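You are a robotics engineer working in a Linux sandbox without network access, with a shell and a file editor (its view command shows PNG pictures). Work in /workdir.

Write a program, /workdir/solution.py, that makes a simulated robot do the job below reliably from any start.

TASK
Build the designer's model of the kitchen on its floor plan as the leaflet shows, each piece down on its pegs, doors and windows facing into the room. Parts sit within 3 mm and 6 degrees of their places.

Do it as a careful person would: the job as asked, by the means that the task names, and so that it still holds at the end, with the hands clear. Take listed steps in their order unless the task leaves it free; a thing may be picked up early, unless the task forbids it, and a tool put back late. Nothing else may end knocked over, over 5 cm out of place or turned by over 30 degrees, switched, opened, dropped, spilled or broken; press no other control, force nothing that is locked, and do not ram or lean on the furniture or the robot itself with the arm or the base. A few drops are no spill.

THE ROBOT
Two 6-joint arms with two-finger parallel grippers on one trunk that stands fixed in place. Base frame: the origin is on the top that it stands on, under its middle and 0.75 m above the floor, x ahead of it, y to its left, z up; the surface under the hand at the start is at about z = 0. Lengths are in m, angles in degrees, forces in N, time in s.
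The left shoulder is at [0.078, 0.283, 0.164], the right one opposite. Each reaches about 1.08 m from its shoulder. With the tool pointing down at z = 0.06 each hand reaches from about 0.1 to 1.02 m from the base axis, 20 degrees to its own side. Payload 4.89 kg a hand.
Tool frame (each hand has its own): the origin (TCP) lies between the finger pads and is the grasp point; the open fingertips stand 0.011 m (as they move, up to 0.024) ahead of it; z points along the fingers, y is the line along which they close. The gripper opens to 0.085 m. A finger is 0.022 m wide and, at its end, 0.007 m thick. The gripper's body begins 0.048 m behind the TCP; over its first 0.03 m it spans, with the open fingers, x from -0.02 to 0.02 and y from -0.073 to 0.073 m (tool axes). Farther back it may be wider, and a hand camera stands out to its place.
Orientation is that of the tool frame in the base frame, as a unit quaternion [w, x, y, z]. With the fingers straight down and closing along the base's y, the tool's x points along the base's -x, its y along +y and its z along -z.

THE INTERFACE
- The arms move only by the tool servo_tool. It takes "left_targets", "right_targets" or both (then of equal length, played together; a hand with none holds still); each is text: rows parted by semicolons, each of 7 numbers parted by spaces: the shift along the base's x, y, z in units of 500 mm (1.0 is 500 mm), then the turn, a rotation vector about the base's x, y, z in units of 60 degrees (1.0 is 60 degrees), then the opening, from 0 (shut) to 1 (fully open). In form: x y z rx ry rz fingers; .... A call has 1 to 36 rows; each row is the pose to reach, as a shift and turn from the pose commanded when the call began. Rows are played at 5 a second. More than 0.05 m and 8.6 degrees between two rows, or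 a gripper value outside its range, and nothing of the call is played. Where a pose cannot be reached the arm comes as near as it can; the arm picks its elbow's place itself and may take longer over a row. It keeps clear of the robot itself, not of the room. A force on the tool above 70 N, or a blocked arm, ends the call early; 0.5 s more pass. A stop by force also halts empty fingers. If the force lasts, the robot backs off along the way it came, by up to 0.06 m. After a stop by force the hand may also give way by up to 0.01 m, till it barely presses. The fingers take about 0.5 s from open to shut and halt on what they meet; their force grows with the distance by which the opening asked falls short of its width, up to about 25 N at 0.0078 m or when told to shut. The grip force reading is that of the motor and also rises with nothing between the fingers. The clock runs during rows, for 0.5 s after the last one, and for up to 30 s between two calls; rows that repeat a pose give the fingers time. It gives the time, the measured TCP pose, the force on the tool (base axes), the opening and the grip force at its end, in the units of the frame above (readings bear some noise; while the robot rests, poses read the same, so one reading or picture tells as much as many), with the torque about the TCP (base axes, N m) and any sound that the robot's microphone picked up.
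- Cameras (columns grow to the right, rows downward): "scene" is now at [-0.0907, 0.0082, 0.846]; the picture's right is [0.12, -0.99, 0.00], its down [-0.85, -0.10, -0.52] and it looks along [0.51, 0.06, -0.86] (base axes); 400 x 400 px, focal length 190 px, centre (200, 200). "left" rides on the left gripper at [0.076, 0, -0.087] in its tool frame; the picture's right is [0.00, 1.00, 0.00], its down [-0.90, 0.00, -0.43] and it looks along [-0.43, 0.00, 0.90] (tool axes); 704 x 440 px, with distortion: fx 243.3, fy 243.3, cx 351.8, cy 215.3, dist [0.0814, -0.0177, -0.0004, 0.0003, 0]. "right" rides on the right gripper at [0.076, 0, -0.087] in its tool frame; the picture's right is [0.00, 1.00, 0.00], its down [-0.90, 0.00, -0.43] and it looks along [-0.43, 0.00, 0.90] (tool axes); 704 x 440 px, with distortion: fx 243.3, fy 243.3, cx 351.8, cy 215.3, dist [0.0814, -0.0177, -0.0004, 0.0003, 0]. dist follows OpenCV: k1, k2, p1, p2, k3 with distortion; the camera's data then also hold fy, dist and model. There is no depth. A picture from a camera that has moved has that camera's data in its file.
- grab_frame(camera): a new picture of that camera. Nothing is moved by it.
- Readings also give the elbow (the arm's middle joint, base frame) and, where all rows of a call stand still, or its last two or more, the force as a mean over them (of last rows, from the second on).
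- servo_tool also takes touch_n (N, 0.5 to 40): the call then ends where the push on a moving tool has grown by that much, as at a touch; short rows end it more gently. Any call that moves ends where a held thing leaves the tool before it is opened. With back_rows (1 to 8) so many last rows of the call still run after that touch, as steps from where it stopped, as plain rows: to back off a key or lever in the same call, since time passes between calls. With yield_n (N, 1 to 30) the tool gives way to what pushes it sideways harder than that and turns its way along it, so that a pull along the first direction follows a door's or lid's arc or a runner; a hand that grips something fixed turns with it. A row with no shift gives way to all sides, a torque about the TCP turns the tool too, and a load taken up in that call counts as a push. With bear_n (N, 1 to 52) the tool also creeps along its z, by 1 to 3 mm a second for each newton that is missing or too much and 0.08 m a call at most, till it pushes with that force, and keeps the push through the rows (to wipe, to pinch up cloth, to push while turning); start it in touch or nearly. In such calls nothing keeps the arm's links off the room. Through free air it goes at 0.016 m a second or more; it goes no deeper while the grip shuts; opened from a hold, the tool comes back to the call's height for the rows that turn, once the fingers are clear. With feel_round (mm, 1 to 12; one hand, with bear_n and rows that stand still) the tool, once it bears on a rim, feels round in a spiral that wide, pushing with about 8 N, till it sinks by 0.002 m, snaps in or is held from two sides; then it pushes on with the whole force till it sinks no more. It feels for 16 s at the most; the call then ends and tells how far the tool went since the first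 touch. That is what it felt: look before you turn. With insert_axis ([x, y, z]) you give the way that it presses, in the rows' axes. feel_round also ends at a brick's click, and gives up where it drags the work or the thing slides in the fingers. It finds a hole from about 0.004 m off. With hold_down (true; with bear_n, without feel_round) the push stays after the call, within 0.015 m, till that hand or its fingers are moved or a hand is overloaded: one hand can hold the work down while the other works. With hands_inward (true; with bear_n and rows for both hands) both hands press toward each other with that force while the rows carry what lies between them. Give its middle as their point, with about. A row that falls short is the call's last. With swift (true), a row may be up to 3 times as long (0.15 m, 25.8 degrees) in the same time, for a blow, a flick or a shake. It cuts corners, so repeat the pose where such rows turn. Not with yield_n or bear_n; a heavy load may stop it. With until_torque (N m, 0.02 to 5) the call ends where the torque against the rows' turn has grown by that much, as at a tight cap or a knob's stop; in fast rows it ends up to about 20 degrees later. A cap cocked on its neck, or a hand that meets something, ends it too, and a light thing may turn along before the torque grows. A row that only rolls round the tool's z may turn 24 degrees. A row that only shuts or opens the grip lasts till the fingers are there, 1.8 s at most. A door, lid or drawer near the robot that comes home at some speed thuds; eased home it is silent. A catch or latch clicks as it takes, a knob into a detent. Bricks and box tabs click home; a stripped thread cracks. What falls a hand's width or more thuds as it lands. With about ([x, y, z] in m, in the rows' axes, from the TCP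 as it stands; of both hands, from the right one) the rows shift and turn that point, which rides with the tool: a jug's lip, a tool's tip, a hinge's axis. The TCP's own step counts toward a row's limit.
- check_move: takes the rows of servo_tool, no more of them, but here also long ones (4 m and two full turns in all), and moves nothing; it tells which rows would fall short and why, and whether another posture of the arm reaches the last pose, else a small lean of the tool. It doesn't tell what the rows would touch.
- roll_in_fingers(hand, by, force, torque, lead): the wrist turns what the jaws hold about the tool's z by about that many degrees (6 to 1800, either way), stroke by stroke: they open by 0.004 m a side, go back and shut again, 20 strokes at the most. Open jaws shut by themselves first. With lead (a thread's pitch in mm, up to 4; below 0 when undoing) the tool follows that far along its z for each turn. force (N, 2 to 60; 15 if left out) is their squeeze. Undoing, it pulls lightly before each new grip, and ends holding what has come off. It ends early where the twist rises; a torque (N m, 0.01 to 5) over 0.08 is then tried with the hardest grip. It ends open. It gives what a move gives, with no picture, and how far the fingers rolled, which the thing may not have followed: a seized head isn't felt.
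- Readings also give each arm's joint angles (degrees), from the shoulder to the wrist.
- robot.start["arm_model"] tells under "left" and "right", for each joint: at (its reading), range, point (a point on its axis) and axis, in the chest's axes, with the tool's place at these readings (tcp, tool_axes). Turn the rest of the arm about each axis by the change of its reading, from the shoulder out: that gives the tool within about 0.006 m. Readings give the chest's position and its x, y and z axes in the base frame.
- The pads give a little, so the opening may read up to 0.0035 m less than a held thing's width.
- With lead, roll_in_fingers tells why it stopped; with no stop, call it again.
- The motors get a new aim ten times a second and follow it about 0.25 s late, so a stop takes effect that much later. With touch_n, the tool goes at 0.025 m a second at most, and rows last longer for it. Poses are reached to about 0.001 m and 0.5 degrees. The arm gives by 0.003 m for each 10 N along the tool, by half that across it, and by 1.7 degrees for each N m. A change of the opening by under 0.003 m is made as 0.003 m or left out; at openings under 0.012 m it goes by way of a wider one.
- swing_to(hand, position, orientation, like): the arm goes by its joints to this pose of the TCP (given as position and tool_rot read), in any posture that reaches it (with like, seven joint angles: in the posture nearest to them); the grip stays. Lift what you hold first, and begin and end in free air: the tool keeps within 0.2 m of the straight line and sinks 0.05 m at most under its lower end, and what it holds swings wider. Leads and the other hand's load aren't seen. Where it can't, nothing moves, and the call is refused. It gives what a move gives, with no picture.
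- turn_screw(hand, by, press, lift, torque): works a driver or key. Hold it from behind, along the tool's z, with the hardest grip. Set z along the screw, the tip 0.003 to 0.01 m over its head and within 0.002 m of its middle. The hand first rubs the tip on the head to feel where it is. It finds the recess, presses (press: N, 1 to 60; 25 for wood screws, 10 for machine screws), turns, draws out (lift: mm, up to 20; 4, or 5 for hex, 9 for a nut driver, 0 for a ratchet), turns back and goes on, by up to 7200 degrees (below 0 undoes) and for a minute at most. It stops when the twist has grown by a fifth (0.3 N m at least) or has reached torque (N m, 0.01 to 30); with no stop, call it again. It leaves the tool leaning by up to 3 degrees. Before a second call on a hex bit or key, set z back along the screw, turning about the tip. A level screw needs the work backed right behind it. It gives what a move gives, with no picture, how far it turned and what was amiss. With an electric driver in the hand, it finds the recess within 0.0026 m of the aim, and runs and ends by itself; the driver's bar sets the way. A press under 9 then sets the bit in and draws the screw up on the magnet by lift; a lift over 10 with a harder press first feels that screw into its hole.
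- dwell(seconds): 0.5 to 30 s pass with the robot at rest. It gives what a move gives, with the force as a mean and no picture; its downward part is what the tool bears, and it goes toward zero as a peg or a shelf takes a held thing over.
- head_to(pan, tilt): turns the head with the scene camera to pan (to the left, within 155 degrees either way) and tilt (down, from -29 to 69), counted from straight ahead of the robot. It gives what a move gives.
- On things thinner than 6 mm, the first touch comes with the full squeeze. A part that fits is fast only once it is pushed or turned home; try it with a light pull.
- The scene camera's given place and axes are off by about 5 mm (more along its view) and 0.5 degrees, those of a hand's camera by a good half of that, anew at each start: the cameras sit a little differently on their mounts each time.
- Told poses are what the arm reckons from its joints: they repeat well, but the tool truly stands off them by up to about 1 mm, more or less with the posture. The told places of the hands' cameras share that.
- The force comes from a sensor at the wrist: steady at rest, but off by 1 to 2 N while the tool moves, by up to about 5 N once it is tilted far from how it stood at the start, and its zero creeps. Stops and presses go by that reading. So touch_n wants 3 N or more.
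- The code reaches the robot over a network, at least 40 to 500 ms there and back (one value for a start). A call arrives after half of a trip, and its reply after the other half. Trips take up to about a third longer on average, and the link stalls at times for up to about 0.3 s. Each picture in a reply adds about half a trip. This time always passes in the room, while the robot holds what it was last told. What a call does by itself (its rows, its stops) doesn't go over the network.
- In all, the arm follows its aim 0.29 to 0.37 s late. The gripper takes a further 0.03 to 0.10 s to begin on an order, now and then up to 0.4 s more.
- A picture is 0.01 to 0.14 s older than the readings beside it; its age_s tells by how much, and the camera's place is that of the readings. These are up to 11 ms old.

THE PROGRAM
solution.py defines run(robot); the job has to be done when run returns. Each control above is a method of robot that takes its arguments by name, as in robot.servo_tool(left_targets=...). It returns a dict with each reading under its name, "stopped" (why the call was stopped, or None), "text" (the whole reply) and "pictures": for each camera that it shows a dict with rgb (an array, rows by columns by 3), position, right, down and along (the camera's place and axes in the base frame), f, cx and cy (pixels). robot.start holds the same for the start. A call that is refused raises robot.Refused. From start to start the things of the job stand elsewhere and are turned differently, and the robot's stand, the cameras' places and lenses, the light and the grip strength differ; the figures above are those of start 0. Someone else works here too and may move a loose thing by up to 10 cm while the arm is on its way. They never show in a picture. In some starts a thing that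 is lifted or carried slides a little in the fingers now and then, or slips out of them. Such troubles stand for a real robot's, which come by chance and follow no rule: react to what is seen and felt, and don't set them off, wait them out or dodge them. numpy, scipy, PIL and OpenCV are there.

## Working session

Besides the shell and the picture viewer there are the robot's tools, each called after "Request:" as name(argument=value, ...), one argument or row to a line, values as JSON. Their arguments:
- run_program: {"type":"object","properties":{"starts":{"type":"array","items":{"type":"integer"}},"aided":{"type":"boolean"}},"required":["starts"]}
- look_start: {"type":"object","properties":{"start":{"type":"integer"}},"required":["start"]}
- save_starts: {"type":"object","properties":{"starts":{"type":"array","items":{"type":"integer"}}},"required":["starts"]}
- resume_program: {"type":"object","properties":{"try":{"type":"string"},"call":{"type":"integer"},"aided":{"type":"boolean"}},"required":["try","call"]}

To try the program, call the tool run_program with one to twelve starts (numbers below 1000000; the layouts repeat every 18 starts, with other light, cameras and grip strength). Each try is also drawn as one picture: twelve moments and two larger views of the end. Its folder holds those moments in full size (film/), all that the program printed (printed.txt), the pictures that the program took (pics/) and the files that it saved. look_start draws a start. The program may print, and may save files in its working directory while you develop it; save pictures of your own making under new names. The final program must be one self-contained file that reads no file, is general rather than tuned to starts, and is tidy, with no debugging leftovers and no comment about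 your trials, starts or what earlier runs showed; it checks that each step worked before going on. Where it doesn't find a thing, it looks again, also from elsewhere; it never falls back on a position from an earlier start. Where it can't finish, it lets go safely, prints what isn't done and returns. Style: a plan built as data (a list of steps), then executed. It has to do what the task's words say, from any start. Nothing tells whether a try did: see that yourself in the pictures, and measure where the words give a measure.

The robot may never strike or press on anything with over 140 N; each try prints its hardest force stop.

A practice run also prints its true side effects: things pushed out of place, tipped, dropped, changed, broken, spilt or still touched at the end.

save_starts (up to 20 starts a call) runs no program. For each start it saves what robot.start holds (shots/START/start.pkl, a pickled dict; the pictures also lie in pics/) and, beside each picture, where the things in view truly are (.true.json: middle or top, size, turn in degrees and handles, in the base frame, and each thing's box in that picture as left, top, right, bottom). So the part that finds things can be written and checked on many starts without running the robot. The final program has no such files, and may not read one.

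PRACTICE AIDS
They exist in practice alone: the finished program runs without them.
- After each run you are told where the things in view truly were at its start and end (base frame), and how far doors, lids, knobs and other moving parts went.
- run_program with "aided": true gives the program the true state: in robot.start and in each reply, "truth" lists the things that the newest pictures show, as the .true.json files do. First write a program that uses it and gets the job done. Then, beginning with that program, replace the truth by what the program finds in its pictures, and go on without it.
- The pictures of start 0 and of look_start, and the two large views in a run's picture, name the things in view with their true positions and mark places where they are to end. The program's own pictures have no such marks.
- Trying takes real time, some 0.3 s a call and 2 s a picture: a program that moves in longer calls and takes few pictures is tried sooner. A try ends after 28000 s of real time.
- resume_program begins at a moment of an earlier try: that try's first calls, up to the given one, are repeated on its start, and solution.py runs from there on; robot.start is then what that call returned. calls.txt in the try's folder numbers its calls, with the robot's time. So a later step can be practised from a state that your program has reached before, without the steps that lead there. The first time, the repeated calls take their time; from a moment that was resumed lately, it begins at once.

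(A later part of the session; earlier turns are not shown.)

```bash
cd /workdir; cat dev/m_grip.py dev/m_work.py
```

```text
# ----------------------------------------------------------------------------
# Grips
# ----------------------------------------------------------------------------

WIDEST_GRIP = 0.0795
DEPTHS = np.array([0.5, 1.7, 2.8, 4, 5.4, 6.5, 8, 10, 12.5, 15, 18, 21, 25, 30]) * MM
LEANS = (0, 12, -12, 22, -22, 33, -33, 45, -45, 57, -57)
PAD = np.array([(x, 0, -back) for x in range(-10, 11, 2) for back in range(1, 37, 2)]) * MM
# How far the open pads stand off the piece, how far the fingers keep from other things, and the cost of that.
SPACINGS = ((8 * MM, 6 * MM, 0.0), (5 * MM, 4 * MM, 0.15), (3 * MM, 2.5 * MM, 0.4))
# How far the hand keeps from the robot itself, which may refuse the smaller gaps, and the cost of that.
SELF_GAPS = ((9 * MM, 0.0), (SELF_GAP, 0.3), (0.0, 1.0), (-3 * MM, 1.5))
LEAST_GAP, USUAL_SLIDE, MOST_LEAN = 1.5 * MM, 7 * MM, 61


@dataclass(eq=False)
class Grip:
    """A way to hold a piece, in the piece's frame."""
    tool: np.ndarray
    width: float
    contact: np.ndarray      # the middle of the area that the pads touch
    spread: float            # that area's mean radius
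    shallow: float           # how much less of a slide it would stand than the deepest grip

    def merit(self, kind, frames):
        """How good the grip is for a piece that is taken and put down in these poses."""
        leans = np.degrees(np.arccos(np.clip([-frame[2, :3] @ self.tool[:3, 2] for frame in frames], -1, 1)))
        lever = max(np.linalg.norm(frame[:2, :3] @ (self.contact - kind.middle)) for frame in frames)
        strain = 8 * kind.half.prod() * lever / self.spread / 0.003
        merit = 1 - self.shallow - strain - min(lever, 0.03) / 0.04 - ((leans / 30) ** 2).sum() / 8
        return merit if leans.max() < MOST_LEAN else -np.inf


@functools.lru_cache(maxsize=None)
def grips_for(kind, up):
    """The grips across a piece that rests with this axis of its own pointing up."""
    up, grips = np.array(up, float), []
    lows, highs = kind.blocks.middles - kind.blocks.halves, kind.blocks.middles + kind.blocks.halves
    for closing in (*np.eye(3), *-np.eye(3)):
        if closing @ up or 2 * abs(closing @ kind.half) > WIDEST_GRIP:
            continue
        side, axis = np.cross(closing, up), np.abs(closing).argmax()
        reach, height = abs(side @ kind.half), 2 * abs(up @ kind.half)
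        offsets = [0] if kind.round and up[2] else np.arange(-(reach // 0.005), reach // 0.005 + 1) * 0.005
        for lean, offset, depth in itertools.product(LEANS, offsets, DEPTHS):
            if depth + 11 * MM * abs(np.sin(np.radians(lean))) > height - LEAST_GAP:
                continue
            along = turn(lean * closing) @ -up
            tips = pose(kind.middle + (height / 2 - depth) * up + offset * side,
                        np.column_stack([np.cross(closing, along), closing, along]))
            points = apply(tips, PAD)
            over = np.delete((points[:, None] > lows) & (points[:, None] < highs), axis, axis=2).all(2)
            if not over.any():
                continue
            low, high = lows[over.any(0), axis].min(), highs[over.any(0), axis].max()
            touched = points[(over & (lows[:, axis] < low + MM)).any(1) & (over & (highs[:, axis] > high - MM)).any(1)]
            if len(touched) >= 15:
                tips[axis, 3] = (low + high) / 2
                shallow = 2 * (np.exp(-depth / USUAL_SLIDE) - np.exp((LEAST_GAP - height) / USUAL_SLIDE))
                grips.append(Grip(tips @ pose(-fingertip_reach(high - low) * Z), high - low, touched.mean(0),
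                                  np.sqrt(touched.var(0).sum()), shallow))
    return grips


def corner_grips(kind):
    """Grips on two opposite edges of a small piece that stands: just good enough to move it to a better place."""
    width, depth, height = kind.size
    blade = Kind(kind.name, (np.hypot(width, depth), 10, height), ())
    diagonals = [flat_pose(0, 0, 0, np.degrees(np.arctan2(side * depth, width))) for side in (1, -1)]
    return [replace(grip, tool=diagonal @ grip.tool, contact=apply(diagonal, grip.contact))
            for diagonal in diagonals for grip in grips_for(blade, tuple(Z)) if grip.width > 11 * MM]


@dataclass(eq=False)
class Transfer:
    """How a piece gets to a goal: the arm, its grip and openings, and where the other arm waits."""
    arm: Arm
    grip: Grip
    turn: np.ndarray         # which of the piece's equal poses the grip counts from
    goal: np.ndarray
    opening: float
    release: float
    park: np.ndarray

    def tool_at(self, piece):
        return piece.pose @ self.turn @ self.grip.tool


def hand_fits(tool, widths, things):
    """Whether the hand has room at a pose with its fingers at these widths, and on the way straight up."""
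    return (all(hand_at(tool, width).gap(things, LEAST_GAP) >= LEAST_GAP for width in widths)
            and all(hand_at(shifted(tool, rise * Z), max(widths)).gap(things, LEAST_GAP) >= LEAST_GAP
                    for rise in np.arange(0.015, 0.15, 0.015)))


def transfers(piece, grips, goals, arms, may_park, things, focus, shunned):
    """The ways to move a piece to one of the goals, which differ only in place and yaw; the best first.

    Of equal ways, that one comes first which ends with the hand's camera nearest to the focus.
    """
    kind, goals, options = piece.kind, np.array(goals), []
    turns = [flat_pose(0, 0, 0, yaw) for yaw in (range(0, 180, 30) if kind.round and piece.up[2] else (0,))]
    frames = [*piece.pose @ turns, *goals]
    around = {margin: things.widened(margin - LEAST_GAP) + BOUNDS for _, margin, _ in SPACINGS}
    for grip in grips:
        offsets = np.linalg.norm((goals @ grip.tool @ np.r_[CAMERA_AT, 1])[:, :2] - focus[:2], axis=1)
        merit = grip.merit(kind, (piece.pose, goals[0])) - 0.1 * offsets.min()
        choices = tuple(np.argsort(offsets)[:24])
        for index, arm, (standoff, margin, cost), (self_gap, risk) in itertools.product(range(len(turns)), arms, SPACINGS, SELF_GAPS):
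            if merit > -2.5 and grip.width + 2 * standoff <= FULL_OPENING + MM:
                options.append((merit - cost - risk - 0.3 * (arm.shoulder[1] * piece.middle[1] < 0), grip, index, arm,
                                min(grip.width + 2 * standoff, FULL_OPENING), margin, self_gap, choices))

    @functools.lru_cache(maxsize=None)
    def roomy_goals(grip, release, choices):
        if hand_at(grip.tool, grip.width)[2:].gap(kind.solid, 2 * MM) < 2 * MM:
            return []
        return [k for k in choices if hand_fits(goals[k] @ grip.tool, (grip.width, release), around[SPACINGS[-1][1]])]

    @functools.lru_cache(maxsize=None)
    def own_gap(arm, grip, index, opening, number):
        """The robot's least gap to itself where it grips the piece at one of the frames, if it gets there."""
        park, tool = arm.other.parks[number], frames[index] @ grip.tool
        laden = Room(arm, things, park, kind.solid.at(inv(grip.tool)), opening, SELF_GAPS[-1][0])
        rising = [shifted(tool, rise * Z) for rise in (0, 0.035, 0.07)]
        if all(map(laden.reaches, rising)):
            return min(gap for at in rising for gap in laden.own_gaps(at, arm.posture(at)))
        return -np.inf

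    @functools.lru_cache(maxsize=None)
    def roomy_start(grip, index, opening, margin):
        return hand_fits(frames[index] @ grip.tool, (grip.width, opening), around[margin])

    for _, grip, index, arm, opening, margin, self_gap, choices in sorted(options, key=lambda option: -option[0]):
        tool, release = frames[index] @ grip.tool, min(opening, grip.width + 8 * MM)
        if (not (roomy_start(grip, index, opening, margin) and roomy_goals(grip, release, choices))
                or arm.posture(tool).slack < 0
                or any(arm is former and np.allclose(tool, spoilt, atol=reach) for former, spoilt, reach in shunned)):
            continue
        for k, number in itertools.product(roomy_goals(grip, release, choices), range(len(PARKS))):
            if (own_gap(arm, grip, index, opening, number) > self_gap
                    and own_gap(arm, grip, len(turns) + k, release, number) > max(self_gap, SELF_GAP) and may_park(arm, number)):
                yield Transfer(arm, grip, turns[index], goals[k], opening, release, arm.other.parks[number])
                break


def tips_toward_upright(piece):
    """The attitudes that one tip of the hand can give a lying piece, those nearest to upright first."""
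    def tippable(up, new_up):
        return not up @ new_up and 2 * abs(np.cross(up, new_up) @ piece.kind.half) <= WIDEST_GRIP

    ups = [up for up in (Z, X, -X, Y, -Y) if tippable(piece.up, up)]
    ups.sort(key=lambda up: (not up[2], not tippable(up, Z), abs(up @ piece.kind.half)))
    return [turn(90 * np.cross(up, Z)) for up in ups]


# ----------------------------------------------------------------------------
# Carrying out the plan
# ----------------------------------------------------------------------------

TRIES, GOOD_GRIP = 14, 0.55


class Builder(Handler):
    def mend(self):
        """After a trouble: note what has dropped, empty the hands, lift them clear and find what has moved."""
        site = self.site
        for arm in self.arms:
            if arm.dropped:
                piece = Piece(arm.load.piece.kind, arm.tool @ arm.load.hold, tumbled=True)
                arm.load = None
                site.lose(piece)
            self.rise(arm)
        if self.holder:
            self.send_off(self.holder)
            self.put_aside(self.holder)
        if site.floor_lost:
            site.find_floor(self.look_over_plate())
        self.check([])
        if site.lost or not site.searched:
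            self.find_pieces()

    @property
    def holder(self):
        return next((arm for arm in self.arms if arm.load), None)

    def plan_step(self, piece, step):
        """The best transfer of an upright piece to a step's place, or None; and the merit of its grip."""
        goals = [self.site.floor @ step.pose @ flat_pose(0, 0, 0, yaw) for yaw in step.kind.free_turns]
        transfer = self.plan(piece, grips_for(step.kind, tuple(Z)), goals, self.site.floor[:3, 3])
        return transfer, transfer.grip.merit(step.kind, (piece.pose, transfer.goal)) if transfer else -np.inf

    def fetch(self, step):
        """Take the piece for a step, or first move it to where it can be gripped better, or another off the plate."""
        site, kind = self.site, step.kind
        for _ in range(2):
            if kind not in [piece.kind for piece in site.loose] or not all(piece.sure for piece in site.loose):
                self.find_pieces(kind)
        pieces = [piece for piece in site.loose if piece.kind is kind or site.on_plate(piece.middle)]
        if not any(piece.kind is kind for piece in pieces):
            raise GivingUp(f"the {kind.name} can't be found")
        piece = min(pieces, key=lambda piece: (piece.kind is kind, np.linalg.norm(piece.middle - site.floor[:3, 3])))
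        self.face(piece)
        transfer, merit = self.plan_step(piece, step) if piece.kind is kind and piece.up[2] > 0 else (None, 0)
        if transfer and (kind.racked or piece in self.restaged or piece.faced and (
                merit > GOOD_GRIP or merit > self.plan_step(Piece(kind, transfer.goal), step)[1] - 0.2)):
            self.pick(piece, transfer)
        elif self.restage(piece):
            self.restaged.append(piece)
        elif transfer:
            self.pick(piece, transfer)
        else:
            self.shunned = []
            site.doubt(piece)
            raise Trouble(f"the {piece.kind.name} can't be taken")

    def stands(self, step, views):
        """Whether a step's piece is down on its pegs, as far as views, and more of them if need be, can tell."""
        site, kind, views = self.site, step.kind, list(views)
        others = model_outline(tuple(done for done in site.built if done is not step)).solid.at(site.floor)
        place = site.floor @ step.pose
        points, normals = face_points(kind, place, (X, Y, Z, -X, -Y))
        for looks_left in 3, 2, 1, 0:
            fit = fit_pose(kind.outline, views, place, np.repeat([2 * MM, 1.5], 3), (5, 3, 2, 1.5), others, kind.middle)
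            if fit.merit > FAINT_SHARE and is_seated(kind, fit.pose, place):
                return True
            if looks_left and self.look_at(points, normals, NEAR_LOOKS, views, others + site.leaflet):
                site.register(views[-1], Boxes(), False)
        return fit.count < 25

    def check(self, views):
        """Open the suspected steps again whose pieces have left their places; what bears a piece hasn't."""
        site = self.site
        for step in site.built:
            site.suspects |= {step for suspect in site.suspects if step.rests_on(suspect)}
        for step in reversed(site.built):
            if step in site.suspects and not any(done.rests_on(step) for done in site.built) and not self.stands(step, views):
                print(f"The {step.kind.name} isn't down on its pegs.")
                site.built = tuple(done for done in site.built if done is not step)
                site.lose(Piece(step.kind, site.floor @ step.pose @ pose(PEG * MM * Z), tumbled=True))
                views = []
        site.suspects = set()

    def place(self, arm, step):
        """Seat the load, let go of it and see that it stays."""
        site = self.site
        self.seat(arm, step)
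        self.let_go(arm)
        site.built += (step,)
        site.suspects.add(step)
        self.shunned, self.restaged, arm.barred, arm.other.barred = [], [], [], []
        self.rise(arm)
        view = arm.look()
        site.register(view, Boxes(), True)
        self.check([view])

    def inspect(self):
        """Look the whole model over."""
        site, views = self.site, self.look_over_plate()
        for view in views:
            site.register(view, Boxes(), view is views[0])
        site.suspects = set(site.built)
        self.check(views)

    def ordered(self, plan):
        """The steps in the leaflet's order; of one number, those last whose pieces will stand in a shoulder's sweep."""
        def hinders(step):
            solid = step.kind.solid.at(self.site.floor @ step.pose)
            return solid.distances([arm.shoulder for arm in self.arms]).min() < SHOULDER_SWEEP

        return sorted(plan, key=lambda step: (step.number, hinders(step)))

    def advance(self, steps):
        """Mend what is amiss, then work on the first open step; returns whether the whole model stands."""
        self.mend()
        step = next((step for step in steps if step not in self.site.built), None)
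        if step is None:
            self.inspect()
            return len(self.site.built) == len(steps)
        self.fetch(step)
        if self.holder:
            self.place(self.holder, step)
        return False

    def carry_out(self, plan):
        steps, tries = self.ordered(plan), collections.Counter()
        while tries[len(self.site.built)] < TRIES:
            tries[len(self.site.built)] += 1
            try:
                if self.advance(steps):
                    return
            except (Trouble, self.robot.Refused) as trouble:
                print(f"Trouble: {trouble}.")
        raise GivingUp("the troubles can't be mended")

    def finish(self):
        """Put down what a hand still holds, and take both hands away."""
        for arm in self.arms:
            with contextlib.suppress(Trouble, self.robot.Refused):
                if arm.load and not arm.dropped:
                    self.put_aside(arm)
            with contextlib.suppress(Trouble, self.robot.Refused):
                if arm.load and not arm.dropped:
                    arm.play(arm.between(arm.aim, shifted(arm.aim, -arm.aim[2, 3] * Z), 3 * MM, 1), touch_n=3)
            with contextlib.suppress(Trouble, self.robot.Refused):
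                if arm.load:
                    self.let_go(arm)
                self.rise(arm)
        for arm in self.arms:
            with contextlib.suppress(Trouble, self.robot.Refused):
                self.send_off(arm)


def run(robot):
    builder = Builder(robot)
    try:
        builder.survey()
        builder.carry_out(PLAN)
    except Exception as reason:
        print(f"Stopped: {reason}.")
    if builder.site:
        builder.finish()
    undone = [step.kind.name for step in PLAN if not builder.site or step not in builder.site.built]
    print(f"Not in place: {', '.join(undone)}." if undone else "The kitchen is built.")
```

```bash
cd /workdir; cat dev/m_kit.py dev/m_find.py
```

```text
# ----------------------------------------------------------------------------
# The kit and the plan, in mm.  The floor plan's frame lies under the plate's middle, with x to the
# right and y to the back wall; a piece's frame lies under its middle and, once built, has those axes.
# ----------------------------------------------------------------------------

PLATE_SPAN, PLATE_TOP, SHEET_INSET, PEG = (-178, 178, -131, 131), 20, 0.85, 6
NEAR, RIGHT, LEFT = (0, -1, 0), (1, 0, 0), (-1, 0, 0)


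def pair(x, y, about=(0, 0)):
    return (about[0] - x, about[1] - y), (about[0] + x, about[1] + y)


def peg_boxes(places, height):
    return Boxes.spanning(*[(x - 2, x + 2, y - 2, y + 2, height, height + PEG) for x, y in places])


def spots(columns, rows, width, height):
    """Marks of one size on a face, as seen from outside: to the right of its middle line, and up."""
    return tuple((x, y, width, height) for x in columns for y in rows)


@dataclass(frozen=True, eq=False)
class Kind:
    """A kind of piece."""
    name: str
    size: tuple
    holes: tuple
    pegs: tuple = ()
    front: tuple = None      # the side with doors or windows
    marks: tuple = ()        # the dark knobs, seams and panes on that side
    parts: tuple = ()        # its blocks, if it is more than one plain block
    fittings: tuple = ()     # what else stands out from it
    lopsided: bool = False   # it has no front, but its pegs or blocks tell one end from the other
    speckled: bool = None    # whether it is, where that alone tells it from another kind
    round: bool = False
    racked: bool = False     # it comes standing on a peg strip

    def half(self):
        return np.multiply(self.size, MM / 2)

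    def middle(self):
        return self.half * Z

    def hole_points(self):
        return np.array([(x, y, 0) for x, y in self.holes]) * MM

    def blocks(self):
        x, y, z = self.size
        return Boxes.spanning(*(self.parts or [(-x / 2, x / 2, -y / 2, y / 2, 0, z)]))

    def solid(self):
        return self.blocks + peg_boxes(self.pegs, self.size[2]) + Boxes.spanning(*self.fittings)

    def outline(self):
        if self.round:
            return Outline.of_drum(self.half[0], (self.size[2] - 1) * MM)
        return Outline.of_blocks(self.blocks, self.solid)

    @property
    def free_turns(self):
        """The turns about its upright axis that leave it the same."""
        return range(0, 360, 30) if self.round else (0,) if self.front or self.lopsided else (0, 180)


CHEST = Kind("drawer chest", (79, 33, 50), pair(25, 0), pair(25, 0, (0, 7.5)), NEAR,
             spots((-19.7, 19.7), (12, 26.3, 40.6), 8, 2))
FRIDGE = Kind("fridge", (50, 42, 98), pair(14, 0), pair(14, 0), NEAR, ((-14, 60.5, 10, 16), (-4, 51, 1, 94)))
NICHE = Kind("beadboard niche", (79, 18, 27), pair(25, 0), pair(25, 0), NEAR,
             spots(range(-36, 37, 4), (13.5,), 0.5, 27))
CUPBOARD = Kind("fridge cupboard", (50, 42, 32), pair(14, 0), (), NEAR, spots((-4, 4), (5.7,), 2, 2) + ((0, 16, 0.3, 30),))
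PANTRY = Kind("pantry", (27, 33, 125), pair(0, 8), ((0, 0),), NEAR, spots((0,), (43.5, 55.5), 2, 2))
CHINA = Kind("china cupboard", (79, 22, 47), pair(25, 0, (0, 2)), (), NEAR,
             spots((-29.6, -9.9, 9.9, 29.6), (23.5,), 13.5, 40))
CROWN = Kind("crown molding", (136, 33, 12), pair(54.5, 0), speckled=False)
KNEE_WALL = Kind("knee wall", (106, 20, 58), pair(35, 0), pair(35, 0))
ISLAND_BASE = Kind("island base", (48, 118, 43), pair(0, 40), pair(0, 40), RIGHT,
                   spots((-38.7, 0, 38.7), (36.6,), 6.5, 2) + spots((-38.7, 0, 38.7), (27.5,), 2, 2))
SINK_UNIT = Kind("sink unit", (32, 133, 41), pair(0, 45), pair(0, 45), RIGHT,
                 spots((-49.8, -16.6, 16.6, 49.8), (34.8,), 6, 2) + spots((-49.8, -16.6, 16.6, 49.8), (25.7,), 2, 2))
BALUSTRADE = Kind("balustrade", (106, 12, 52), pair(35, 0), lopsided=True,
                  parts=((-41, 53, -6, 6, 42.5, 52), (-53, 53, -7, 7, 0, 10), (-53, -41, -6, 6, 10, 58)),
                  fittings=((-41, 52, -2, 2, 10, 42.5),))
ISLAND_TOP = Kind("island top", (55, 126, 10), pair(0, 40))
COUNTER = Kind("sink counter", (34, 135, 10), pair(0, 45), pair(0, 7, (-2, 48)), lopsided=True, speckled=True,
               fittings=((-15, -1, -2, 2, 10, 24),))
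BIN = Kind("pedal bin", (16, 16, 23), ((0, 0),), round=True)
MICROWAVE = Kind("microwave", (20, 28, 17), pair(0, 7), (), RIGHT,
                 spots((-13.2, 6, 13.2), (8.5,), 1.6, 17) + spots((0,), (1, 16), 28, 2))
ARCH = Kind("arch", (116, 12, 140), pair(48, 0), racked=True,
            parts=((-58, 58, -6, 6, 113, 140), (-58, -38, -6, 6, 0, 113), (38, 58, -6, 6, 0, 113)),
            fittings=((-38, 38, -5.5, 5.5, 100, 113),))
HUTCH_WALL = Kind("hutch wall", (224, 12, 140), pair(85, 0), racked=True)
PATIO_WALL = Kind("patio door wall", (12, 236, 125), pair(0, 90), (), LEFT, spots((-27, 27), (56.5,), 50, 99), racked=True)
WINDOW_WALL = Kind("window wall", (12, 236, 110), pair(0, 90), (), RIGHT, spots((-75.5, -45.5, -15.5), (80,), 26, 32),
                   racked=True)


@dataclass(frozen=True, eq=False)
class Step:
    """Put a piece of a kind down on its pegs, with its frame at a point of the floor plan's frame."""
    number: int              # the leaflet's; steps of one number may come in any order
    kind: Kind
    at: tuple

    @property
    def pose(self):
        return pose(np.multiply(self.at, MM))

    @property
    def footprint(self):
        (x, y, _), (width, depth, _) = self.at, self.kind.size
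        return x - width / 2, x + width / 2, y - depth / 2, y + depth / 2

    def rests_on(self, other):
        return other.at[2] < self.at[2] and self.kind.blocks.at(self.pose).gap(other.kind.solid.at(other.pose)) < -MM


PLAN = [
    Step(2, CHEST, (89.4, 95.3, 20)),
    Step(2, FRIDGE, (-6, 90.8, 20)),
    Step(3, NICHE, (89.4, 102.8, 70)),
    Step(3, CUPBOARD, (-6, 90.8, 118)),
    Step(4, PANTRY, (35, 95.3, 20)),
    Step(4, CHINA, (89.4, 100.8, 97)),
    Step(4, PANTRY, (143.9, 95.3, 20)),
    Step(5, CROWN, (89.4, 95.3, 145)),
    Step(6, KNEE_WALL, (104.6, -109, 20)),
    Step(6, ISLAND_BASE, (-32.8, -55.2, 20)),
    Step(6, SINK_UNIT, (-140.6, -51.2, 20)),
    Step(7, BALUSTRADE, (104.6, -109, 78)),
    Step(7, ISLAND_TOP, (-32.8, -55.2, 63)),
    Step(7, COUNTER, (-140.6, -51.2, 61)),
    Step(8, BIN, (-139.8, 61.8, 20)),
    Step(8, MICROWAVE, (-142.6, -3.2, 71)),
    Step(9, HUTCH_WALL, (59.3, 119, 20)),
    Step(9, ARCH, (-113.3, 119, 20)),
    Step(10, PATIO_WALL, (165.1, -6, 20)),
    Step(10, WINDOW_WALL, (-165.1, -6, 20)),
]


# ----------------------------------------------------------------------------
# Looking
# ----------------------------------------------------------------------------

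NEAR_LOOKS, WIDE_LOOKS = (0.15, 0.19, 0.24, 0.3), (0.24, 0.3, 0.36)


class GivingUp(Exception):
    """The job can't be finished."""


def survey_poses(arm):
    """Poses from which an arm sees the plate at several yaws, and those for its side of the table."""
    side = arm.inward
    over_plate = [tool_pose((0.34, 0, 0.28), 0, 10 * Y), tool_pose((0.33, -0.02 * side, 0.19), -90 * side),
                  tool_pose((0.33, 0.02 * side, 0.19), 90 * side), tool_pose((0.27, -0.03 * side, 0.24), 180)]
    along_side = []
    for x, yaw, lean, z in ((0.25, 90, 25, 0.27), (0.42, 90, 25, 0.28), (0.58, 90, 25, 0.31),
                            (0.54, 0, 25, 0.32), (0.45, -90, 0, 0.27), (0.25, -90, 0, 0.26)):
        y = 0.268 * x - 0.297 - WRIST_BEHIND_TCP * np.sin(np.radians(lean))
        along_side.append(tool_pose((x, side * y, z), side * yaw, -side * lean * X))
    return over_plate, along_side


def face_points(kind, frame, normals):
    """Points spread over some sides of a piece at a pose, with their normals."""
    spread = np.array(list(itertools.product((-0.9, 0, 0.9), repeat=2)))
    points = [kind.middle + normal * (kind.half + 0.5 * MM) + np.insert(part, np.abs(normal).argmax(), 0) * kind.half
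              for normal in normals for part in spread]
    return apply(frame, points), np.repeat(normals, len(spread), axis=0) @ frame[:3, :3].T


def patch_round(spot, reach, height):
    """Points of a level square round a spot."""
    steps = np.linspace(-reach, reach, 5)
    return spot * [1, 1, 0] + [(x, y, height) for x in steps for y in steps]


class Finder(Mover):
    def survey(self):
        """Find the plate, the leaflet and the pieces."""
        for arm in self.arms:
            arm.move(shifted(arm.aim, (0.33 - arm.aim[2, 3]) * Z))
        self.arms[1].move(tool_pose((0.5, 0.33, 0.33), 0))
        views = []
        for arm in self.arms:
            first, own = self.study_plate(arm)
            for tool in survey_poses(arm)[1]:
                arm.move(tool)
                own.append(arm.look())
            second = calibrate(own, first.floor, first.mount, (3, 2))
            _, floor, arm.mount = second if second.share > first.share - 0.1 else first
            for view in own:
                view.camera = nudged(view.told, arm.mount)
            views += own
        self.site = Site(floor, find_leaflet(views, floor), views)
        self.site.detect(TABLE_SPAN, False)

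    def study_plate(self, arm):
        """Look at the plate from several yaws, which also tells how the arm's camera sits on its mount."""
        for shift, enough in ((0, 0, 0), 0.88), ((0.03, 0, 0.05), 0.82), ((-0.03, 0, 0.09), 0.7):
            views = []
            for tool in survey_poses(arm)[0]:
                arm.move(shifted(tool, shift))
                views.append(arm.look())
            calibration = find_plate(views)
            if calibration.share > enough:
                return calibration, views
        raise GivingUp("the floor plan can't be found")

    def look_at(self, points, normals, distances, views, blockers):
        """Add to some views one of points that face along normals, from a good new place; returns whether there is one."""
        site, eyes = self.site, [view.eye for view in views]
        arms = sorted(self.arms, key=lambda arm: np.linalg.norm(arm.shoulder - points.mean(0)), reverse=len(eyes) == 3)
        for arm in arms:
            for park in self.parks(arm):
                vantages = self.room(arm, park).vantages(points, normals, blockers, distances, eyes, site.headroom())
                for tool in itertools.islice(vantages, 5):
                    if self.gets_to(arm, tool, park):
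                        self.make_way(arm, park)
                        self.go(arm, tool)
                        views.append(arm.look())
                        site.note(views[-1])
                        return True
        return False

    def look_over_plate(self):
        site, views = self.site, []
        for _ in range(3):
            self.look_at(patch_round(site.floor[:3, 3], 0.13, 0.05), Z, WIDE_LOOKS, views, site.sights())
        return views

    def examine(self, piece):
        """Look closely at an unsure find, and keep or drop it."""
        site, views = self.site, []
        points, normals = face_points(piece.kind, piece.pose, (X, Y, Z, -X, -Y, -Z))
        for count in 1, 2, 3:
            self.look_at(points, normals, NEAR_LOOKS, views, site.sights(piece))
            if count > 1:
                site.refit(piece, views or site.views)
                if abs(piece.share - LEAST_SHARE) > 0.06:
                    break
        piece.sure = piece.share > LEAST_SHARE
        if not piece.sure:
            site.loose.remove(piece)
            site.phantoms.append(piece)

    def verify(self):
        for piece in itertools.islice(iter(self.site.next_unsure, None), len(PLAN)):
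            self.examine(piece)

    def search(self, spot, needed):
        """Look round a spot for the missing pieces, however they lie."""
        site, points, views = self.site, patch_round(spot, 0.09, 0.03), []
        while site.wanted(needed) and len(views) < 4 and self.look_at(points, Z, WIDE_LOOKS, views, site.sights()):
            if len(views) % 2 == 0:
                site.detect(span_round(spot, 0.22), True)
                self.verify()

    def find_pieces(self, needed=None):
        """Look for the wanted pieces: where they were last, then all over the table."""
        site, searched = self.site, []

        def search_at(spots):
            for spot in spots:
                if site.wanted(needed) and all(np.linalg.norm((spot - former)[:2]) > 0.15 for former in searched):
                    searched.append(spot)
                    self.search(spot, needed)

        self.verify()
        search_at([piece.middle for piece in site.lost])
        if site.wanted(needed):
            site.detect(TABLE_SPAN, True)
            self.verify()
            search_at(site.blind_spots(self.arms))
        site.lost, site.doubtful, site.phantoms, site.searched = [], [], [], True

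    def face(self, piece):
        """Look at a piece till it is clear which way round it lies, or five looks have not told."""
        site, views = self.site, []
        while not piece.faced:
            face_piece(piece, site.views, site.sights(piece))
            points, normals = [], []
            for frame, face in itertools.product(lookalikes(piece), telling_faces(piece)):
                marked = face.points[face.pattern > 0.2]
                marked = marked[np.linspace(0, len(marked) - 1, 12).astype(int)] + MM * face.normal
                points += list(apply(frame, marked))
                normals += [frame[:3, :3] @ face.normal] * len(marked)
            if piece.faced or len(views) == 5 or not self.look_at(np.array(points), np.array(normals), NEAR_LOOKS[:3],
                                                                  views, site.sights()):
                return
```

```bash
cd /workdir; cat dev/m_solid.py dev/m_body.py; cat dev/x_log.py; cat dev/rp.py; cat dev/mkres.py
```

```text
class Boxes:
    """A set of turned boxes: their middles, axes and half sizes."""

    def __init__(self, middles=(), axes=(), halves=()):
        self.middles = np.reshape(middles, (-1, 3))
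        self.axes = np.reshape(axes, (-1, 3, 3))
        self.halves = np.reshape(halves, (-1, 3))

    @classmethod
    def spanning(cls, *spans):
        """Boxes from (x0, x1, y0, y1, z0, z1), given in mm."""
        ends = np.reshape(spans, (-1, 3, 2)) * MM
        return cls(ends.mean(2), [np.eye(3)] * len(ends), np.ptp(ends, axis=2) / 2)

    def __len__(self):
        return len(self.middles)

    def __add__(self, other):
        return Boxes(*(np.concatenate([getattr(self, name), getattr(other, name)])
                       for name in ("middles", "axes", "halves")))

    def __getitem__(self, index):
        return Boxes(self.middles[index], self.axes[index], self.halves[index])

    def at(self, frame):
        return Boxes(apply(frame, self.middles), frame[:3, :3] @ self.axes, self.halves)

    def grown(self, margin):
        return Boxes(self.middles, self.axes, self.halves + margin)

    def widened(self, margin):
        """The boxes grown sideways only."""
        return Boxes(self.middles, self.axes, self.halves + margin * np.sqrt(np.maximum(1 - self.axes[:, 2] ** 2, 0)))

    def corners(self):
        signs = np.array(list(itertools.product((-1, 1), repeat=3)))
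        return self.middles[:, None] + (signs * self.halves[:, None]) @ self.axes.transpose(0, 2, 1)

    def distances(self, points):
        """Distance of each point from each box, as boxes by points."""
        local = (np.reshape(points, (1, -1, 3)) - self.middles[:, None]) @ self.axes
        return np.linalg.norm(np.maximum(np.abs(local) - self.halves[:, None], 0), axis=2)

    def hide(self, eye, points):
        """Which of the points lie behind or inside a box, as seen from the eye."""
        origin = (eye - self.middles)[:, None] @ self.axes
        ways = (points - eye) @ self.axes + 1e-12
        near = (-np.sign(ways) * self.halves[:, None] - origin) / ways
        far = (np.sign(ways) * self.halves[:, None] - origin) / ways
        enter, leave = near.max(2), far.min(2)
        return ((enter < leave) & (enter < 1) & (leave > 0)).any(0)

    def gap(self, other, enough=0.05):
        """The least gap to the other boxes, below zero where they overlap."""
        if not len(self) or not len(other):
            return enough
        reach = np.linalg.norm(self.halves, axis=1)
        theirs, mine = np.nonzero(other.distances(self.middles) - reach < enough)
        if not len(mine):
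            return enough
        first, second = self.axes[mine].transpose(0, 2, 1), other.axes[theirs].transpose(0, 2, 1)
        crossed = unit(np.cross(first[:, :, None], second[:, None]).reshape(-1, 9, 3))
        ways = np.concatenate([first, second, crossed], axis=1)
        apart = np.abs(ways @ (other.middles[theirs] - self.middles[mine])[:, :, None])
        apart -= np.abs(ways @ self.axes[mine]) @ self.halves[mine][:, :, None]
        apart -= np.abs(ways @ other.axes[theirs]) @ other.halves[theirs][:, :, None]
        apart[np.linalg.norm(ways, axis=2) < 0.5] = -np.inf
        return min(enough, apart.max(axis=1).min())


@dataclass
class Balls:
    """A set of balls, which stands for the round links of an arm."""
    middles: np.ndarray
    radii: np.ndarray

    def __add__(self, other):
        return Balls(np.vstack([self.middles, other.middles]), np.r_[self.radii, other.radii])

    def gap(self, other):
        if isinstance(other, Boxes):
            return (other.distances(self.middles) - self.radii).min(initial=1.0)
        apart = np.linalg.norm(self.middles[:, None] - other.middles, axis=2)
        return (apart - self.radii[:, None] - other.radii).min()

    def hide(self, eye, points):
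        """Which of the points lie behind the links, whose joints show slimmer than the room that they take."""
        ways, offsets = unit(points - eye), self.middles - eye
        along = ways @ offsets.T
        aside = (offsets ** 2).sum(1) - along ** 2
        before = along < np.linalg.norm(points - eye, axis=1)[:, None]
        return ((aside < (0.6 * self.radii + 0.019) ** 2) & (along > 0) & before).any(1)


# ----------------------------------------------------------------------------
# The robot's shape
# ----------------------------------------------------------------------------

DOWN = np.diag([-1.0, 1.0, -1.0])
FULL_OPENING = 0.085
WRIST_BEHIND_TCP, WRIST_ASIDE, WRIST_LINK = 0.242, 0.134, 0.1
UPPER_ARM, FOREARM, FOLDED_ARM, SHOULDER_SWEEP, BASE_RADIUS = 0.425, 0.392, 0.113, 0.24, 0.079
CAMERA_AT = np.array([0.076, 0, -0.087])
HEAD_POST = Boxes.spanning((-160, 35, -45, 45, 0, 60), (-160, -48, -14, 14, 0, 900))


def tool_pose(position, yaw, lean=(0, 0, 0)):
    """The tool pointing down, turned by yaw and then leaned by a rotation vector."""
    return pose(position, turn(lean) @ turn(yaw * Z) @ DOWN)


def fingertip_reach(width):
    """How far the fingertips stand ahead of the TCP at an opening."""
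    return np.sqrt(0.0571 ** 2 - (0.0376 - (FULL_OPENING - width) / 2) ** 2) - 0.0323


@functools.lru_cache(maxsize=None)
def hand_boxes(width_mm):
    """The gripper in the tool frame: the two pads first, the camera and its stalk last."""
    half, tip = width_mm / 2, fingertip_reach(width_mm * MM) / MM
    knee = (59, -62 - 0.58 * half)
    bars = [((half + 3.5, tip - 34.5), (half + 3.5, tip - 3.5), 7, 22),
            ((half + 10, tip - 40), (half + 10, tip - 9), 6, 15),
            ((half + 8, tip - 43), (half + 24.5, tip - 52), 13, 28),
            ((half + 7.5, tip - 44), (12.7, -79), 12, 39),
            ((half + 24.5, tip - 52), knee, 13, 28),
            (knee, (30, -86), 14, 20)]
    boxes = Boxes()
    for start, end, thickness, breadth in bars:
        for side in (1, -1):
            ends = np.array([(0, side * y, z) for y, z in (start, end)]) * MM
            way = unit(ends[1] - ends[0])
            size = breadth * MM, thickness * MM, np.linalg.norm(ends[1] - ends[0]) + thickness * MM
            boxes += Boxes(ends.mean(0), np.column_stack([X, np.cross(way, X), way]), np.divide(size, 2))
    return boxes + Boxes.spanning((-15, 15, -22, 22, -104, -49), (-15, 15, -42, 42, -104, -66),
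                                  (-38, 38, -38, 38, -160, -102), (-58, -37, -17, 17, -123, -82),
                                  (37, 66, -4, 4, -126, -104), (62, 97, -12, 12, -118, -81))


def hand_at(tool, width):
    return hand_boxes(round(width / MM)).at(tool)


def tubes(*parts):
    """Balls along tubes, each given by its two ends and its radius."""
    chains = [spaced(start, end, 0.5 * radius) for start, end, radius in parts]
    return Balls(np.vstack(chains), np.repeat([part[2] for part in parts], [len(chain) for chain in chains]))


class Posture:
    """How an arm stands, elbow up, for a tool pose: its plane's heading, its wrist's twist and its links.

    The slack is the reach that it has to spare; below zero, the pose is out of reach.
    """

    def __init__(self, shoulder, tool):
        inward = -np.sign(shoulder[1])
        self.shoulder, self.along = shoulder, tool[:3, 2]
        self.wrist = tool[:3, 3] - WRIST_BEHIND_TCP * self.along
        x, y, _ = self.wrist - shoulder
        radius = np.hypot(x, y)
        heading = np.arctan2(y, x) - inward * np.arcsin(WRIST_ASIDE / max(radius, WRIST_ASIDE))
        across = np.array([-np.sin(heading), np.cos(heading), 0])
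        self.heading, self.aside, self.hinge = np.degrees(heading), inward * across, unit(cross(self.along, across))
        self.twist = np.degrees(np.arctan2(-self.hinge @ tool[:3, 1], -self.hinge @ tool[:3, 0]))
        self.fore_end = self.wrist - WRIST_LINK * self.hinge - WRIST_ASIDE * self.aside
        length = np.linalg.norm(self.fore_end - shoulder)
        chord = (self.fore_end - shoulder) / length
        self.slack = min(radius - WRIST_ASIDE, length - FOLDED_ARM, UPPER_ARM + FOREARM - length,
                         WRIST_BEHIND_TCP * (0.98 - abs(self.along @ across)))
        part = min((length ** 2 + UPPER_ARM ** 2 - FOREARM ** 2) / (2 * length), UPPER_ARM)
        self.elbow = shoulder + part * chord + np.sqrt(UPPER_ARM ** 2 - part ** 2) * cross(chord, across)

    def link(self, start, end, *parts):
        """Tubes on a link, each given in mm by how far along and aside its two ends lie, and by its radius."""
        axes = np.array([unit(end - start), self.aside]) * MM
        return tubes(*((start + first @ axes, start + last @ axes, radius * MM) for first, last, radius in parts))

    def foot(self):
        return self.link(self.shoulder, self.shoulder - Z, ((0, 0), (44, 0), 87), ((128, 0), (135, 0), 100))

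    def upper(self):
        return self.link(self.shoulder, self.elbow, ((-12, 132), (50, 143), 80), ((115, 139), (320, 139), 46),
                         ((395, 164), (411, 116), 82))

    def fore(self):
        return self.link(self.elbow, self.fore_end, ((-11, 25), (67, 5), 65), ((110, 5), (295, 7), 40),
                         ((332, -4), (408, 7), 60))

    def outer(self):
        """The three links of the wrist."""
        fore_end, wrist = self.fore_end, self.wrist
        return tubes((fore_end + 0.05 * self.aside, fore_end + 0.115 * self.aside, 0.04),
                     (wrist - (WRIST_LINK + 0.026) * self.hinge, wrist, 0.041),
                     (wrist - 0.026 * self.along, wrist + 0.08 * self.along, 0.041))

    def moving(self):
        return self.upper + self.fore + self.outer

    @property
    def links(self):
        return self.foot + self.moving


# ---- development log (not part of the final program) ----
import pickle, time, traceback
LOG, STATE = [], dict(pics=0, t=0.0, truth=None, b=None, step=None)
import builtins
TRACE = open('trace.txt', 'w')
def say(*a): builtins.print('%5.0f' % STATE['t'], *a, flush=True, file=TRACE)
def print(*a):
    builtins.print(*a); say(*a)
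    if a[0].startswith('Stopped'): say(traceback.format_exc(-4))
def r1(v, k=1): return str(np.round(np.asarray(v, float), k).tolist()).replace(' ', '')
def slim(a): return {k: v for k, v in a.reading.items() if k not in ('pictures', 'text', 'truth', 'arm_model')}
def snap(b):
    s = b.site
    return dict(pic=STATE['pics'], t=STATE['t'], floor=s.floor, leaflet=vars(s.leaflet), racks=vars(s.bare_racks), built=[PLAN.index(st) for st in s.built],
        step=STATE['step'] and PLAN.index(STATE['step']), suspects=[PLAN.index(st) for st in s.suspects], loose=[{**vars(p), 'kind': p.kind.name} for p in s.loose], lost=[{**vars(p), 'kind': p.kind.name} for p in s.lost],
        views=[v.number for v in s.views],
        arms={a.side: dict(reading=slim(a), aim=a.aim, mount=a.mount, opening=a.opening,
            load=a.load and dict(name=a.load.piece.kind.name, hold=a.load.hold, grip=vars(a.load.transfer.grip), goal=a.load.transfer.goal, release=a.load.transfer.release)) for a in b.arms})
class Spy:
    def __init__(s, robot): s._r = robot; s.start = robot.start; s.Refused = robot.Refused
    def __getattr__(s, name):
        f = getattr(s._r, name)
        def g(**k):
            r = f(**k); STATE['t'] = r.get('time', STATE['t'])
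            if name == 'grab_frame':
                STATE['pics'] += 1; STATE['truth'] = r.get('truth')
                LOG.append(('pic', k['camera'], r.get('truth'), {a.side: (slim(a), a.mount) for a in STATE['b'].arms}))
            if STATE['t'] > 4500 and name == 'grab_frame': raise SystemError('too long')
            if r.get('stopped'): say('STOPPED', r['stopped'][:120])
            t = r.get('text', '')
            for w in ('thud', 'click', 'crack', 'sound'):
                if w in t: say('SOUND', t[max(0, t.index(w) - 40):t.index(w) + 60].replace('\n', ' ')); break
            return r
        return g
def wrap_method(cls, name, before=None, after=None, log=True):
    f = getattr(cls, name)
    def g(self, *a, **k):
        b = STATE['b']
        if log and b and b.site is not None: LOG.append((name, snap(b), [getattr(x, 'side', None) or getattr(getattr(x, 'kind', None), 'name', None) or getattr(x, 'number', None) or (x if isinstance(x, (bool, np.bool_, np.ndarray)) else None) for x in a]))
        if before: before(self, *a, **k)
        r = f(self, *a, **k)
        if after: after(self, r, *a, **k)
        return r
    setattr(cls, name, g)
_fit_pose = fit_pose
FITS = []
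def fit_pose(*a, **k):
    r = _fit_pose(*a, **k); FITS.append(r); del FITS[:-60]; return r
_calibrate = calibrate
def calibrate(*a):
    r = _calibrate(*a); say('calibrate %.2f' % r.share, r1(r.mount[:3] / MM), r1(r.mount[3:], 2)); return r
def fs(f): return '%.2f/%.2f/%d' % (f.share, f.even_share, f.count)
def true_of(kind, near):
    tt = [t for t in STATE['truth'] or [] if t['name'].endswith(kind.name)]
    return min(tt, key=lambda t: np.linalg.norm(t['centre'][:2] - near[:2])) if tt else None
def terr(kind, frame):
    c = apply(frame, (kind.solid.corners().reshape(-1, 3).max(0) + kind.solid.corners().reshape(-1, 3).min(0)) / 2); t = true_of(kind, c)
    return t and r1((t['centre'] - c) / MM) + ' %.0f' % wrap(t['yaw'] - yaw_of(frame))
def _looked(a, v): v.number = STATE['pics'] - 1
def _pick(b, p, t):
    g = t.grip
    say('PICK', p.kind.name, t.arm.side, r1(p.middle, 2), 'w%.0f o%.0f' % (g.width / MM, t.opening / MM), 'contact', r1(g.contact / MM, 0), 'lean %.0f' % np.linalg.norm(t.arm.yaw_and_lean(t.tool_at(p))[1]), 'merit %.2f' % g.merit(p.kind, (p.pose, t.goal)))
def _approached(b, r, p, t): say('  over %.2f' % p.share, 'true-est', terr(p.kind, p.pose))
def _picked(b, r, p, t):
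    a = t.arm; LOG.append(('lifted', snap(b), [a.side]))
def slid_by(a, hold):
    g = a.load.transfer.grip; sl = pose(-g.contact) @ g.tool @ hold @ pose(g.contact)
    return r1(sl[:3, 3] / MM) + r1(rotvec_of(sl))
def off(frame, place):
    d = inv(place) @ frame
    return r1(d[:3, 3] / MM) + r1(rotvec_of(d @ flat_pose(0, 0, 0, -30 * round(yaw_of(d) / 30))))
def _sight(b, *a): FITS.clear()
def _sighted(b, seen, a, w, e=None):
    fit = [f for f in FITS if f.pose is seen][0]
    k = a.load.piece.kind; n = 2 if w else 1
    sd = max(np.sqrt(np.linalg.eigvalsh((J @ fit.covariance @ J.T)[:2, :2]).max()) for h in k.hole_points for J in [np.c_[np.eye(3), np.radians(np.cross(np.eye(3), h - a.load.transfer.grip.contact)).T]])
    say('  sight' + '+' * bool(e) + '*' * bool(w), ' '.join('%.2f' % f.share for f in FITS[:n]), fs(FITS[n]), *(['SLID', fs(fit)] if fit is not FITS[n] else []), 'at', off(fit.pose, b.site.floor @ STATE['step'].pose),
        'slid', slid_by(a, a.load.hold), 'sd%.1f' % (sd / MM), 'true', terr(k, a.tool @ inv(a.load.transfer.grip.tool)))
def _push(b, a, home): STATE['f'] = a.force; STATE['pushing'] = []
def _played(a, r, *x, **k):
    if STATE.get('pushing') is not None: STATE['pushing'].append(r1(a.force - STATE['f']) + ' %.1f' % ((a.tool[2, 3] - a.aim[2, 3]) / MM))
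def _pushed(b, r, a, home): say('  push', r, *STATE['pushing']); STATE['pushing'] = None
def _stands(b, *a): STATE['n'] = STATE['pics']
def _stood(b, r, st, v):
    f = FITS[-1]
    if len(v) < 2 or not r or f.merit < 0.7: say('  stands', st.kind.name, r, fs(f), off(f.pose, b.site.floor @ st.pose), 'looks', STATE['pics'] - STATE['n'], 'true', terr(st.kind, b.site.floor @ st.pose))
def _surveyed(b, r): say('survey', r1(b.site.floor[:2, 3], 3), r1(yaw_of(b.site.floor)), 'missing', [k.name for k in b.site.missing()], [(p.kind.name[:5], int(p.share * 100)) for p in b.site.loose if not p.sure])
def _detected(s, r, span, lying):
    if lying: say('detect', r1(span, 2), 'missing', [k.name for k in s.missing()], [(p.kind.name[:5], int(p.share * 100), r1(p.middle, 3), r1(p.up, 0)) for p in s.loose[-2:] + s.doubtful[:2]])
def _examine(b, p): STATE['was'] = p.share
def _examined(b, r, p): say('examine', p.kind.name, p.sure, '%.2f -> %.2f' % (STATE['was'], p.share), r1(p.middle, 2), 'true-est', terr(p.kind, p.pose))
def _face(b, p): STATE['n'] = STATE['pics']
def _faced(b, r, p):
    if STATE['pics'] > STATE['n']: say('face', p.kind.name, p.faced, 'looks', STATE['pics'] - STATE['n'])
wrap_method(Arm, 'look', None, _looked, False)
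wrap_method(Arm, 'play', None, _played, False)
wrap_method(Site, 'detect', None, _detected)
wrap_method(Site, 'note')
wrap_method(Builder, 'approach', None, _approached)
wrap_method(Builder, 'pick', _pick, _picked)
wrap_method(Builder, 'plan')
wrap_method(Builder, 'sight_load', _sight, _sighted)
wrap_method(Builder, 'push', _push, _pushed)
wrap_method(Builder, 'stands', _stands, _stood)
wrap_method(Builder, 'survey', lambda b: STATE.update(b=b), _surveyed)
wrap_method(Builder, 'examine', _examine, _examined)
wrap_method(Builder, 'face', _face, _faced)
wrap_method(Builder, 'mend')
wrap_method(Builder, 'set_down', lambda b, a, g: say('  set down', r1(g[:3, 3], 2)))
wrap_method(Builder, 'watch', None, lambda b, r, a, g, e: r or say('  watch', r))
def _fetch(b, st):
    STATE['step'] = st; pickle.dump(LOG, open('log.pkl', 'wb'))
wrap_method(Builder, 'fetch', _fetch, None, False)
wrap_method(Builder, 'put_aside')
wrap_method(Builder, 'check', lambda b, v: (len(b.site.suspects) > len(v) and len(v) < 2) and say('  suspects', [s.kind.name for s in b.site.suspects]), None, False)
_run = run
def run(robot):
    t0 = time.process_time()
    try:
        _run(Spy(robot))
    except Exception:
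        print(traceback.format_exc())
    finally:
        pickle.dump(LOG, open('log.pkl', 'wb')); say('end cpu', round(time.process_time() - t0), 'pics', STATE['pics'])
from dv import *
import util
KD={st.kind.name:st.kind for st in PLAN}
def r1(v,k=1): return np.round(np.asarray(v,float),k).tolist()
FIXED=pickle.load(open('/workdir/dev/mounts.pkl','rb'))
class Run:
    def __init__(s,name):
        s.dir=glob.glob(f'/workdir/runs/{name}')[0]; s.log=pickle.load(open(s.dir+'/log.pkl','rb'))
        s.files=sorted([f for f in glob.glob(s.dir+'/pics/*.png') if not os.path.basename(f).startswith('000')],key=lambda f:int(os.path.basename(f).split('_')[0]))
        s.pics=[e for e in s.log if e[0]=='pic']; s.start=pickle.load(open('/workdir/shots/0/start.pkl','rb')); s.next=0
    class Refused(Exception): pass
    def grab_frame(s,camera):
        f=s.files[s.next]; assert camera in f,(f,camera); s.next+=1; return dict(pictures={camera:util.load(f)})
    def events(s,*names): return [e for e in s.log if e[0] in names]
    def view(s,i,mounts=None):
        _,cam,truth,arms=s.pics[i]; b=Builder(s); keep=s.next; s.next=i
        for a in b.arms: a.reading,a.mount=arms[a.side]; a.mount=s.mounts()[a.side] if mounts is None else mounts[a.side]
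        v=[a for a in b.arms if a.side==cam][0].look(); v.number=i; v.side=cam; v.tool=tool_of(arms[cam][0],cam); s.next=keep
        return v
    def mounts(s): return FIXED.get(os.path.basename(s.dir)) or {k:v[1] for k,v in s.pics[-1][3].items()}
    def truth(s,i): return s.pics[i][2]
    def at(s,t,*names): return min(s.events(*names),key=lambda e:abs(e[1]['t']-t))
    def restore(s,e,views=True):
        d=e[1]; b=Builder(s); s.next=d['pic']; site=b.site=Site(d['floor'],np.eye(4),[s.view(i) for i in d['views']] if views else [])
        site.leaflet=Boxes(**d['leaflet']); site.bare_racks=Boxes(**d['racks']); site.built=tuple(PLAN[i] for i in d['built'])
        def mk(p): return Piece(**{k:(KD[v] if k=='kind' else v) for k,v in p.items() if k in Piece.__dataclass_fields__})
        site.loose=[mk(p) for p in d['loose']]; site.lost=[mk(p) for p in d['lost']]
        for a in b.arms:
            x=d['arms'][a.side]; a.reading,a.aim,a.mount,a.opening=x['reading'],x['aim'],x['mount'],x['opening']
            if x['load']:
                l=x['load']; a.load=Load(Piece(KD[l['name']],np.eye(4)),Transfer(a,Grip(**{'shallow':0,**l['grip']}),np.eye(4),l['goal'],0,l['release'],None),l['hold'])
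        b.by={a.side:a for a in b.arms}; b.step=d['step'] is not None and PLAN[d['step']]
        return b
def overlay(v,items,centre,half=90,sc=4,g=1.0):
    c=np.clip(v.project(centre[None])[0].astype(int),half,np.array(v.rgb.shape[1::-1])-half); x0,y0=c-half
    im=cv2.resize(gam(v.rgb[y0:y0+2*half,x0:x0+2*half].clip(0,255),g),None,fx=sc,fy=sc,interpolation=cv2.INTER_CUBIC)
    for pts,col in items:
        for p in v.project(pts):
            q=np.round((p-[x0,y0]+0.5)*sc-0.5).astype(int)
            if 0<=q[0]<im.shape[1] and 0<=q[1]<im.shape[0]: im[q[1]:q[1]+2,q[0]:q[0]+2]=col
    return im
def seen_pts(outline,v,frame,others): return apply(frame,outline.points[outline.seen(v,frame,others)])
"""mkres.py RUN t [event]: writes dev/x_res.py that restores the state at that event; prints the call to resume from."""
from rp import *
import base64, zlib
R=Run(sys.argv[1]); e=R.at(float(sys.argv[2]),*(sys.argv[3:] or ['mend'])); d=e[1]
calls=[l.split() for l in open(R.dir+'/calls.txt')]
n=0; pics=0
for c in calls:
    if c[3]=='grab_frame':
        if pics==d['pic']: break
        pics+=1
    if float(c[1])>d['t']+0.01: break
    n=int(c[0])
print('event',e[0],'t',d['t'],'call',n,'built',len(d['built']))
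blob=base64.b64encode(zlib.compress(pickle.dumps(d))).decode()
open('/workdir/dev/x_res.py','w').write('''
import base64, zlib
SNAP = pickle.loads(zlib.decompress(base64.b64decode("%s")))
def _restore(b):
    d = SNAP; STATE.update(b=b)
    site = b.site = Site(d['floor'], np.eye(4), [])
    site.leaflet = Boxes(**d['leaflet']); site.bare_racks = Boxes(**d['racks']); site.built = tuple(PLAN[i] for i in d['built'])
    KD = {st.kind.name: st.kind for st in PLAN}
    def mk(p): return Piece(**{k: (KD[v] if k == 'kind' else v) for k, v in p.items() if k in Piece.__dataclass_fields__})
    site.loose = [mk(p) for p in d['loose']]; site.lost = [mk(p) for p in d['lost']]; site.searched = True
    for a in b.arms:
        x = d['arms'][a.side]; a.aim, a.mount, a.opening = x['aim'], x['mount'], x['opening']
Builder.survey = _restore
''' % blob)
```

```bash
cd /workdir; ls runs | tail -30; cat dev/brief.sh dev/show.sh
```

```text
020_start22
020_start5
020_start9
021_start22
022_start22
023_start22
024_start22
025_start22
026_start22
027_start10
027_start18
027_start19
027_start21
027_start22
027_start24
028_start22
030_start10
030_start13
030_start14
030_start15
030_start16
030_start24
031_start14
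032_start12
033_start25
033_start29
033_start30
033_start31
033_start35
033_start40
#!/bin/bash
# usage: brief.sh run...: the notable lines of trace.txt
for r in "$@"; do echo "== $r"; grep -v "sight\|push True\|stands.*True\|over \|PICK\|calibrate\|face .*True\|force on the tool changed\|watch False\|SOUND\|left the tool" /workdir/runs/$r/trace.txt | awk '$0!=p{print substr($0,1,140)} {p=$0}' | head -${N:-40}; done
#!/bin/bash
# usage: show.sh run_dir [from_time] [lines]: trace.txt without repeats
awk -v T=${2:-0} '{ if ($1+0>0) t=$1+0; if (t>=T && $0!=p) print substr($0,1,200); p=$0 }' /workdir/runs/$1/trace.txt | head -${3:-100}
```

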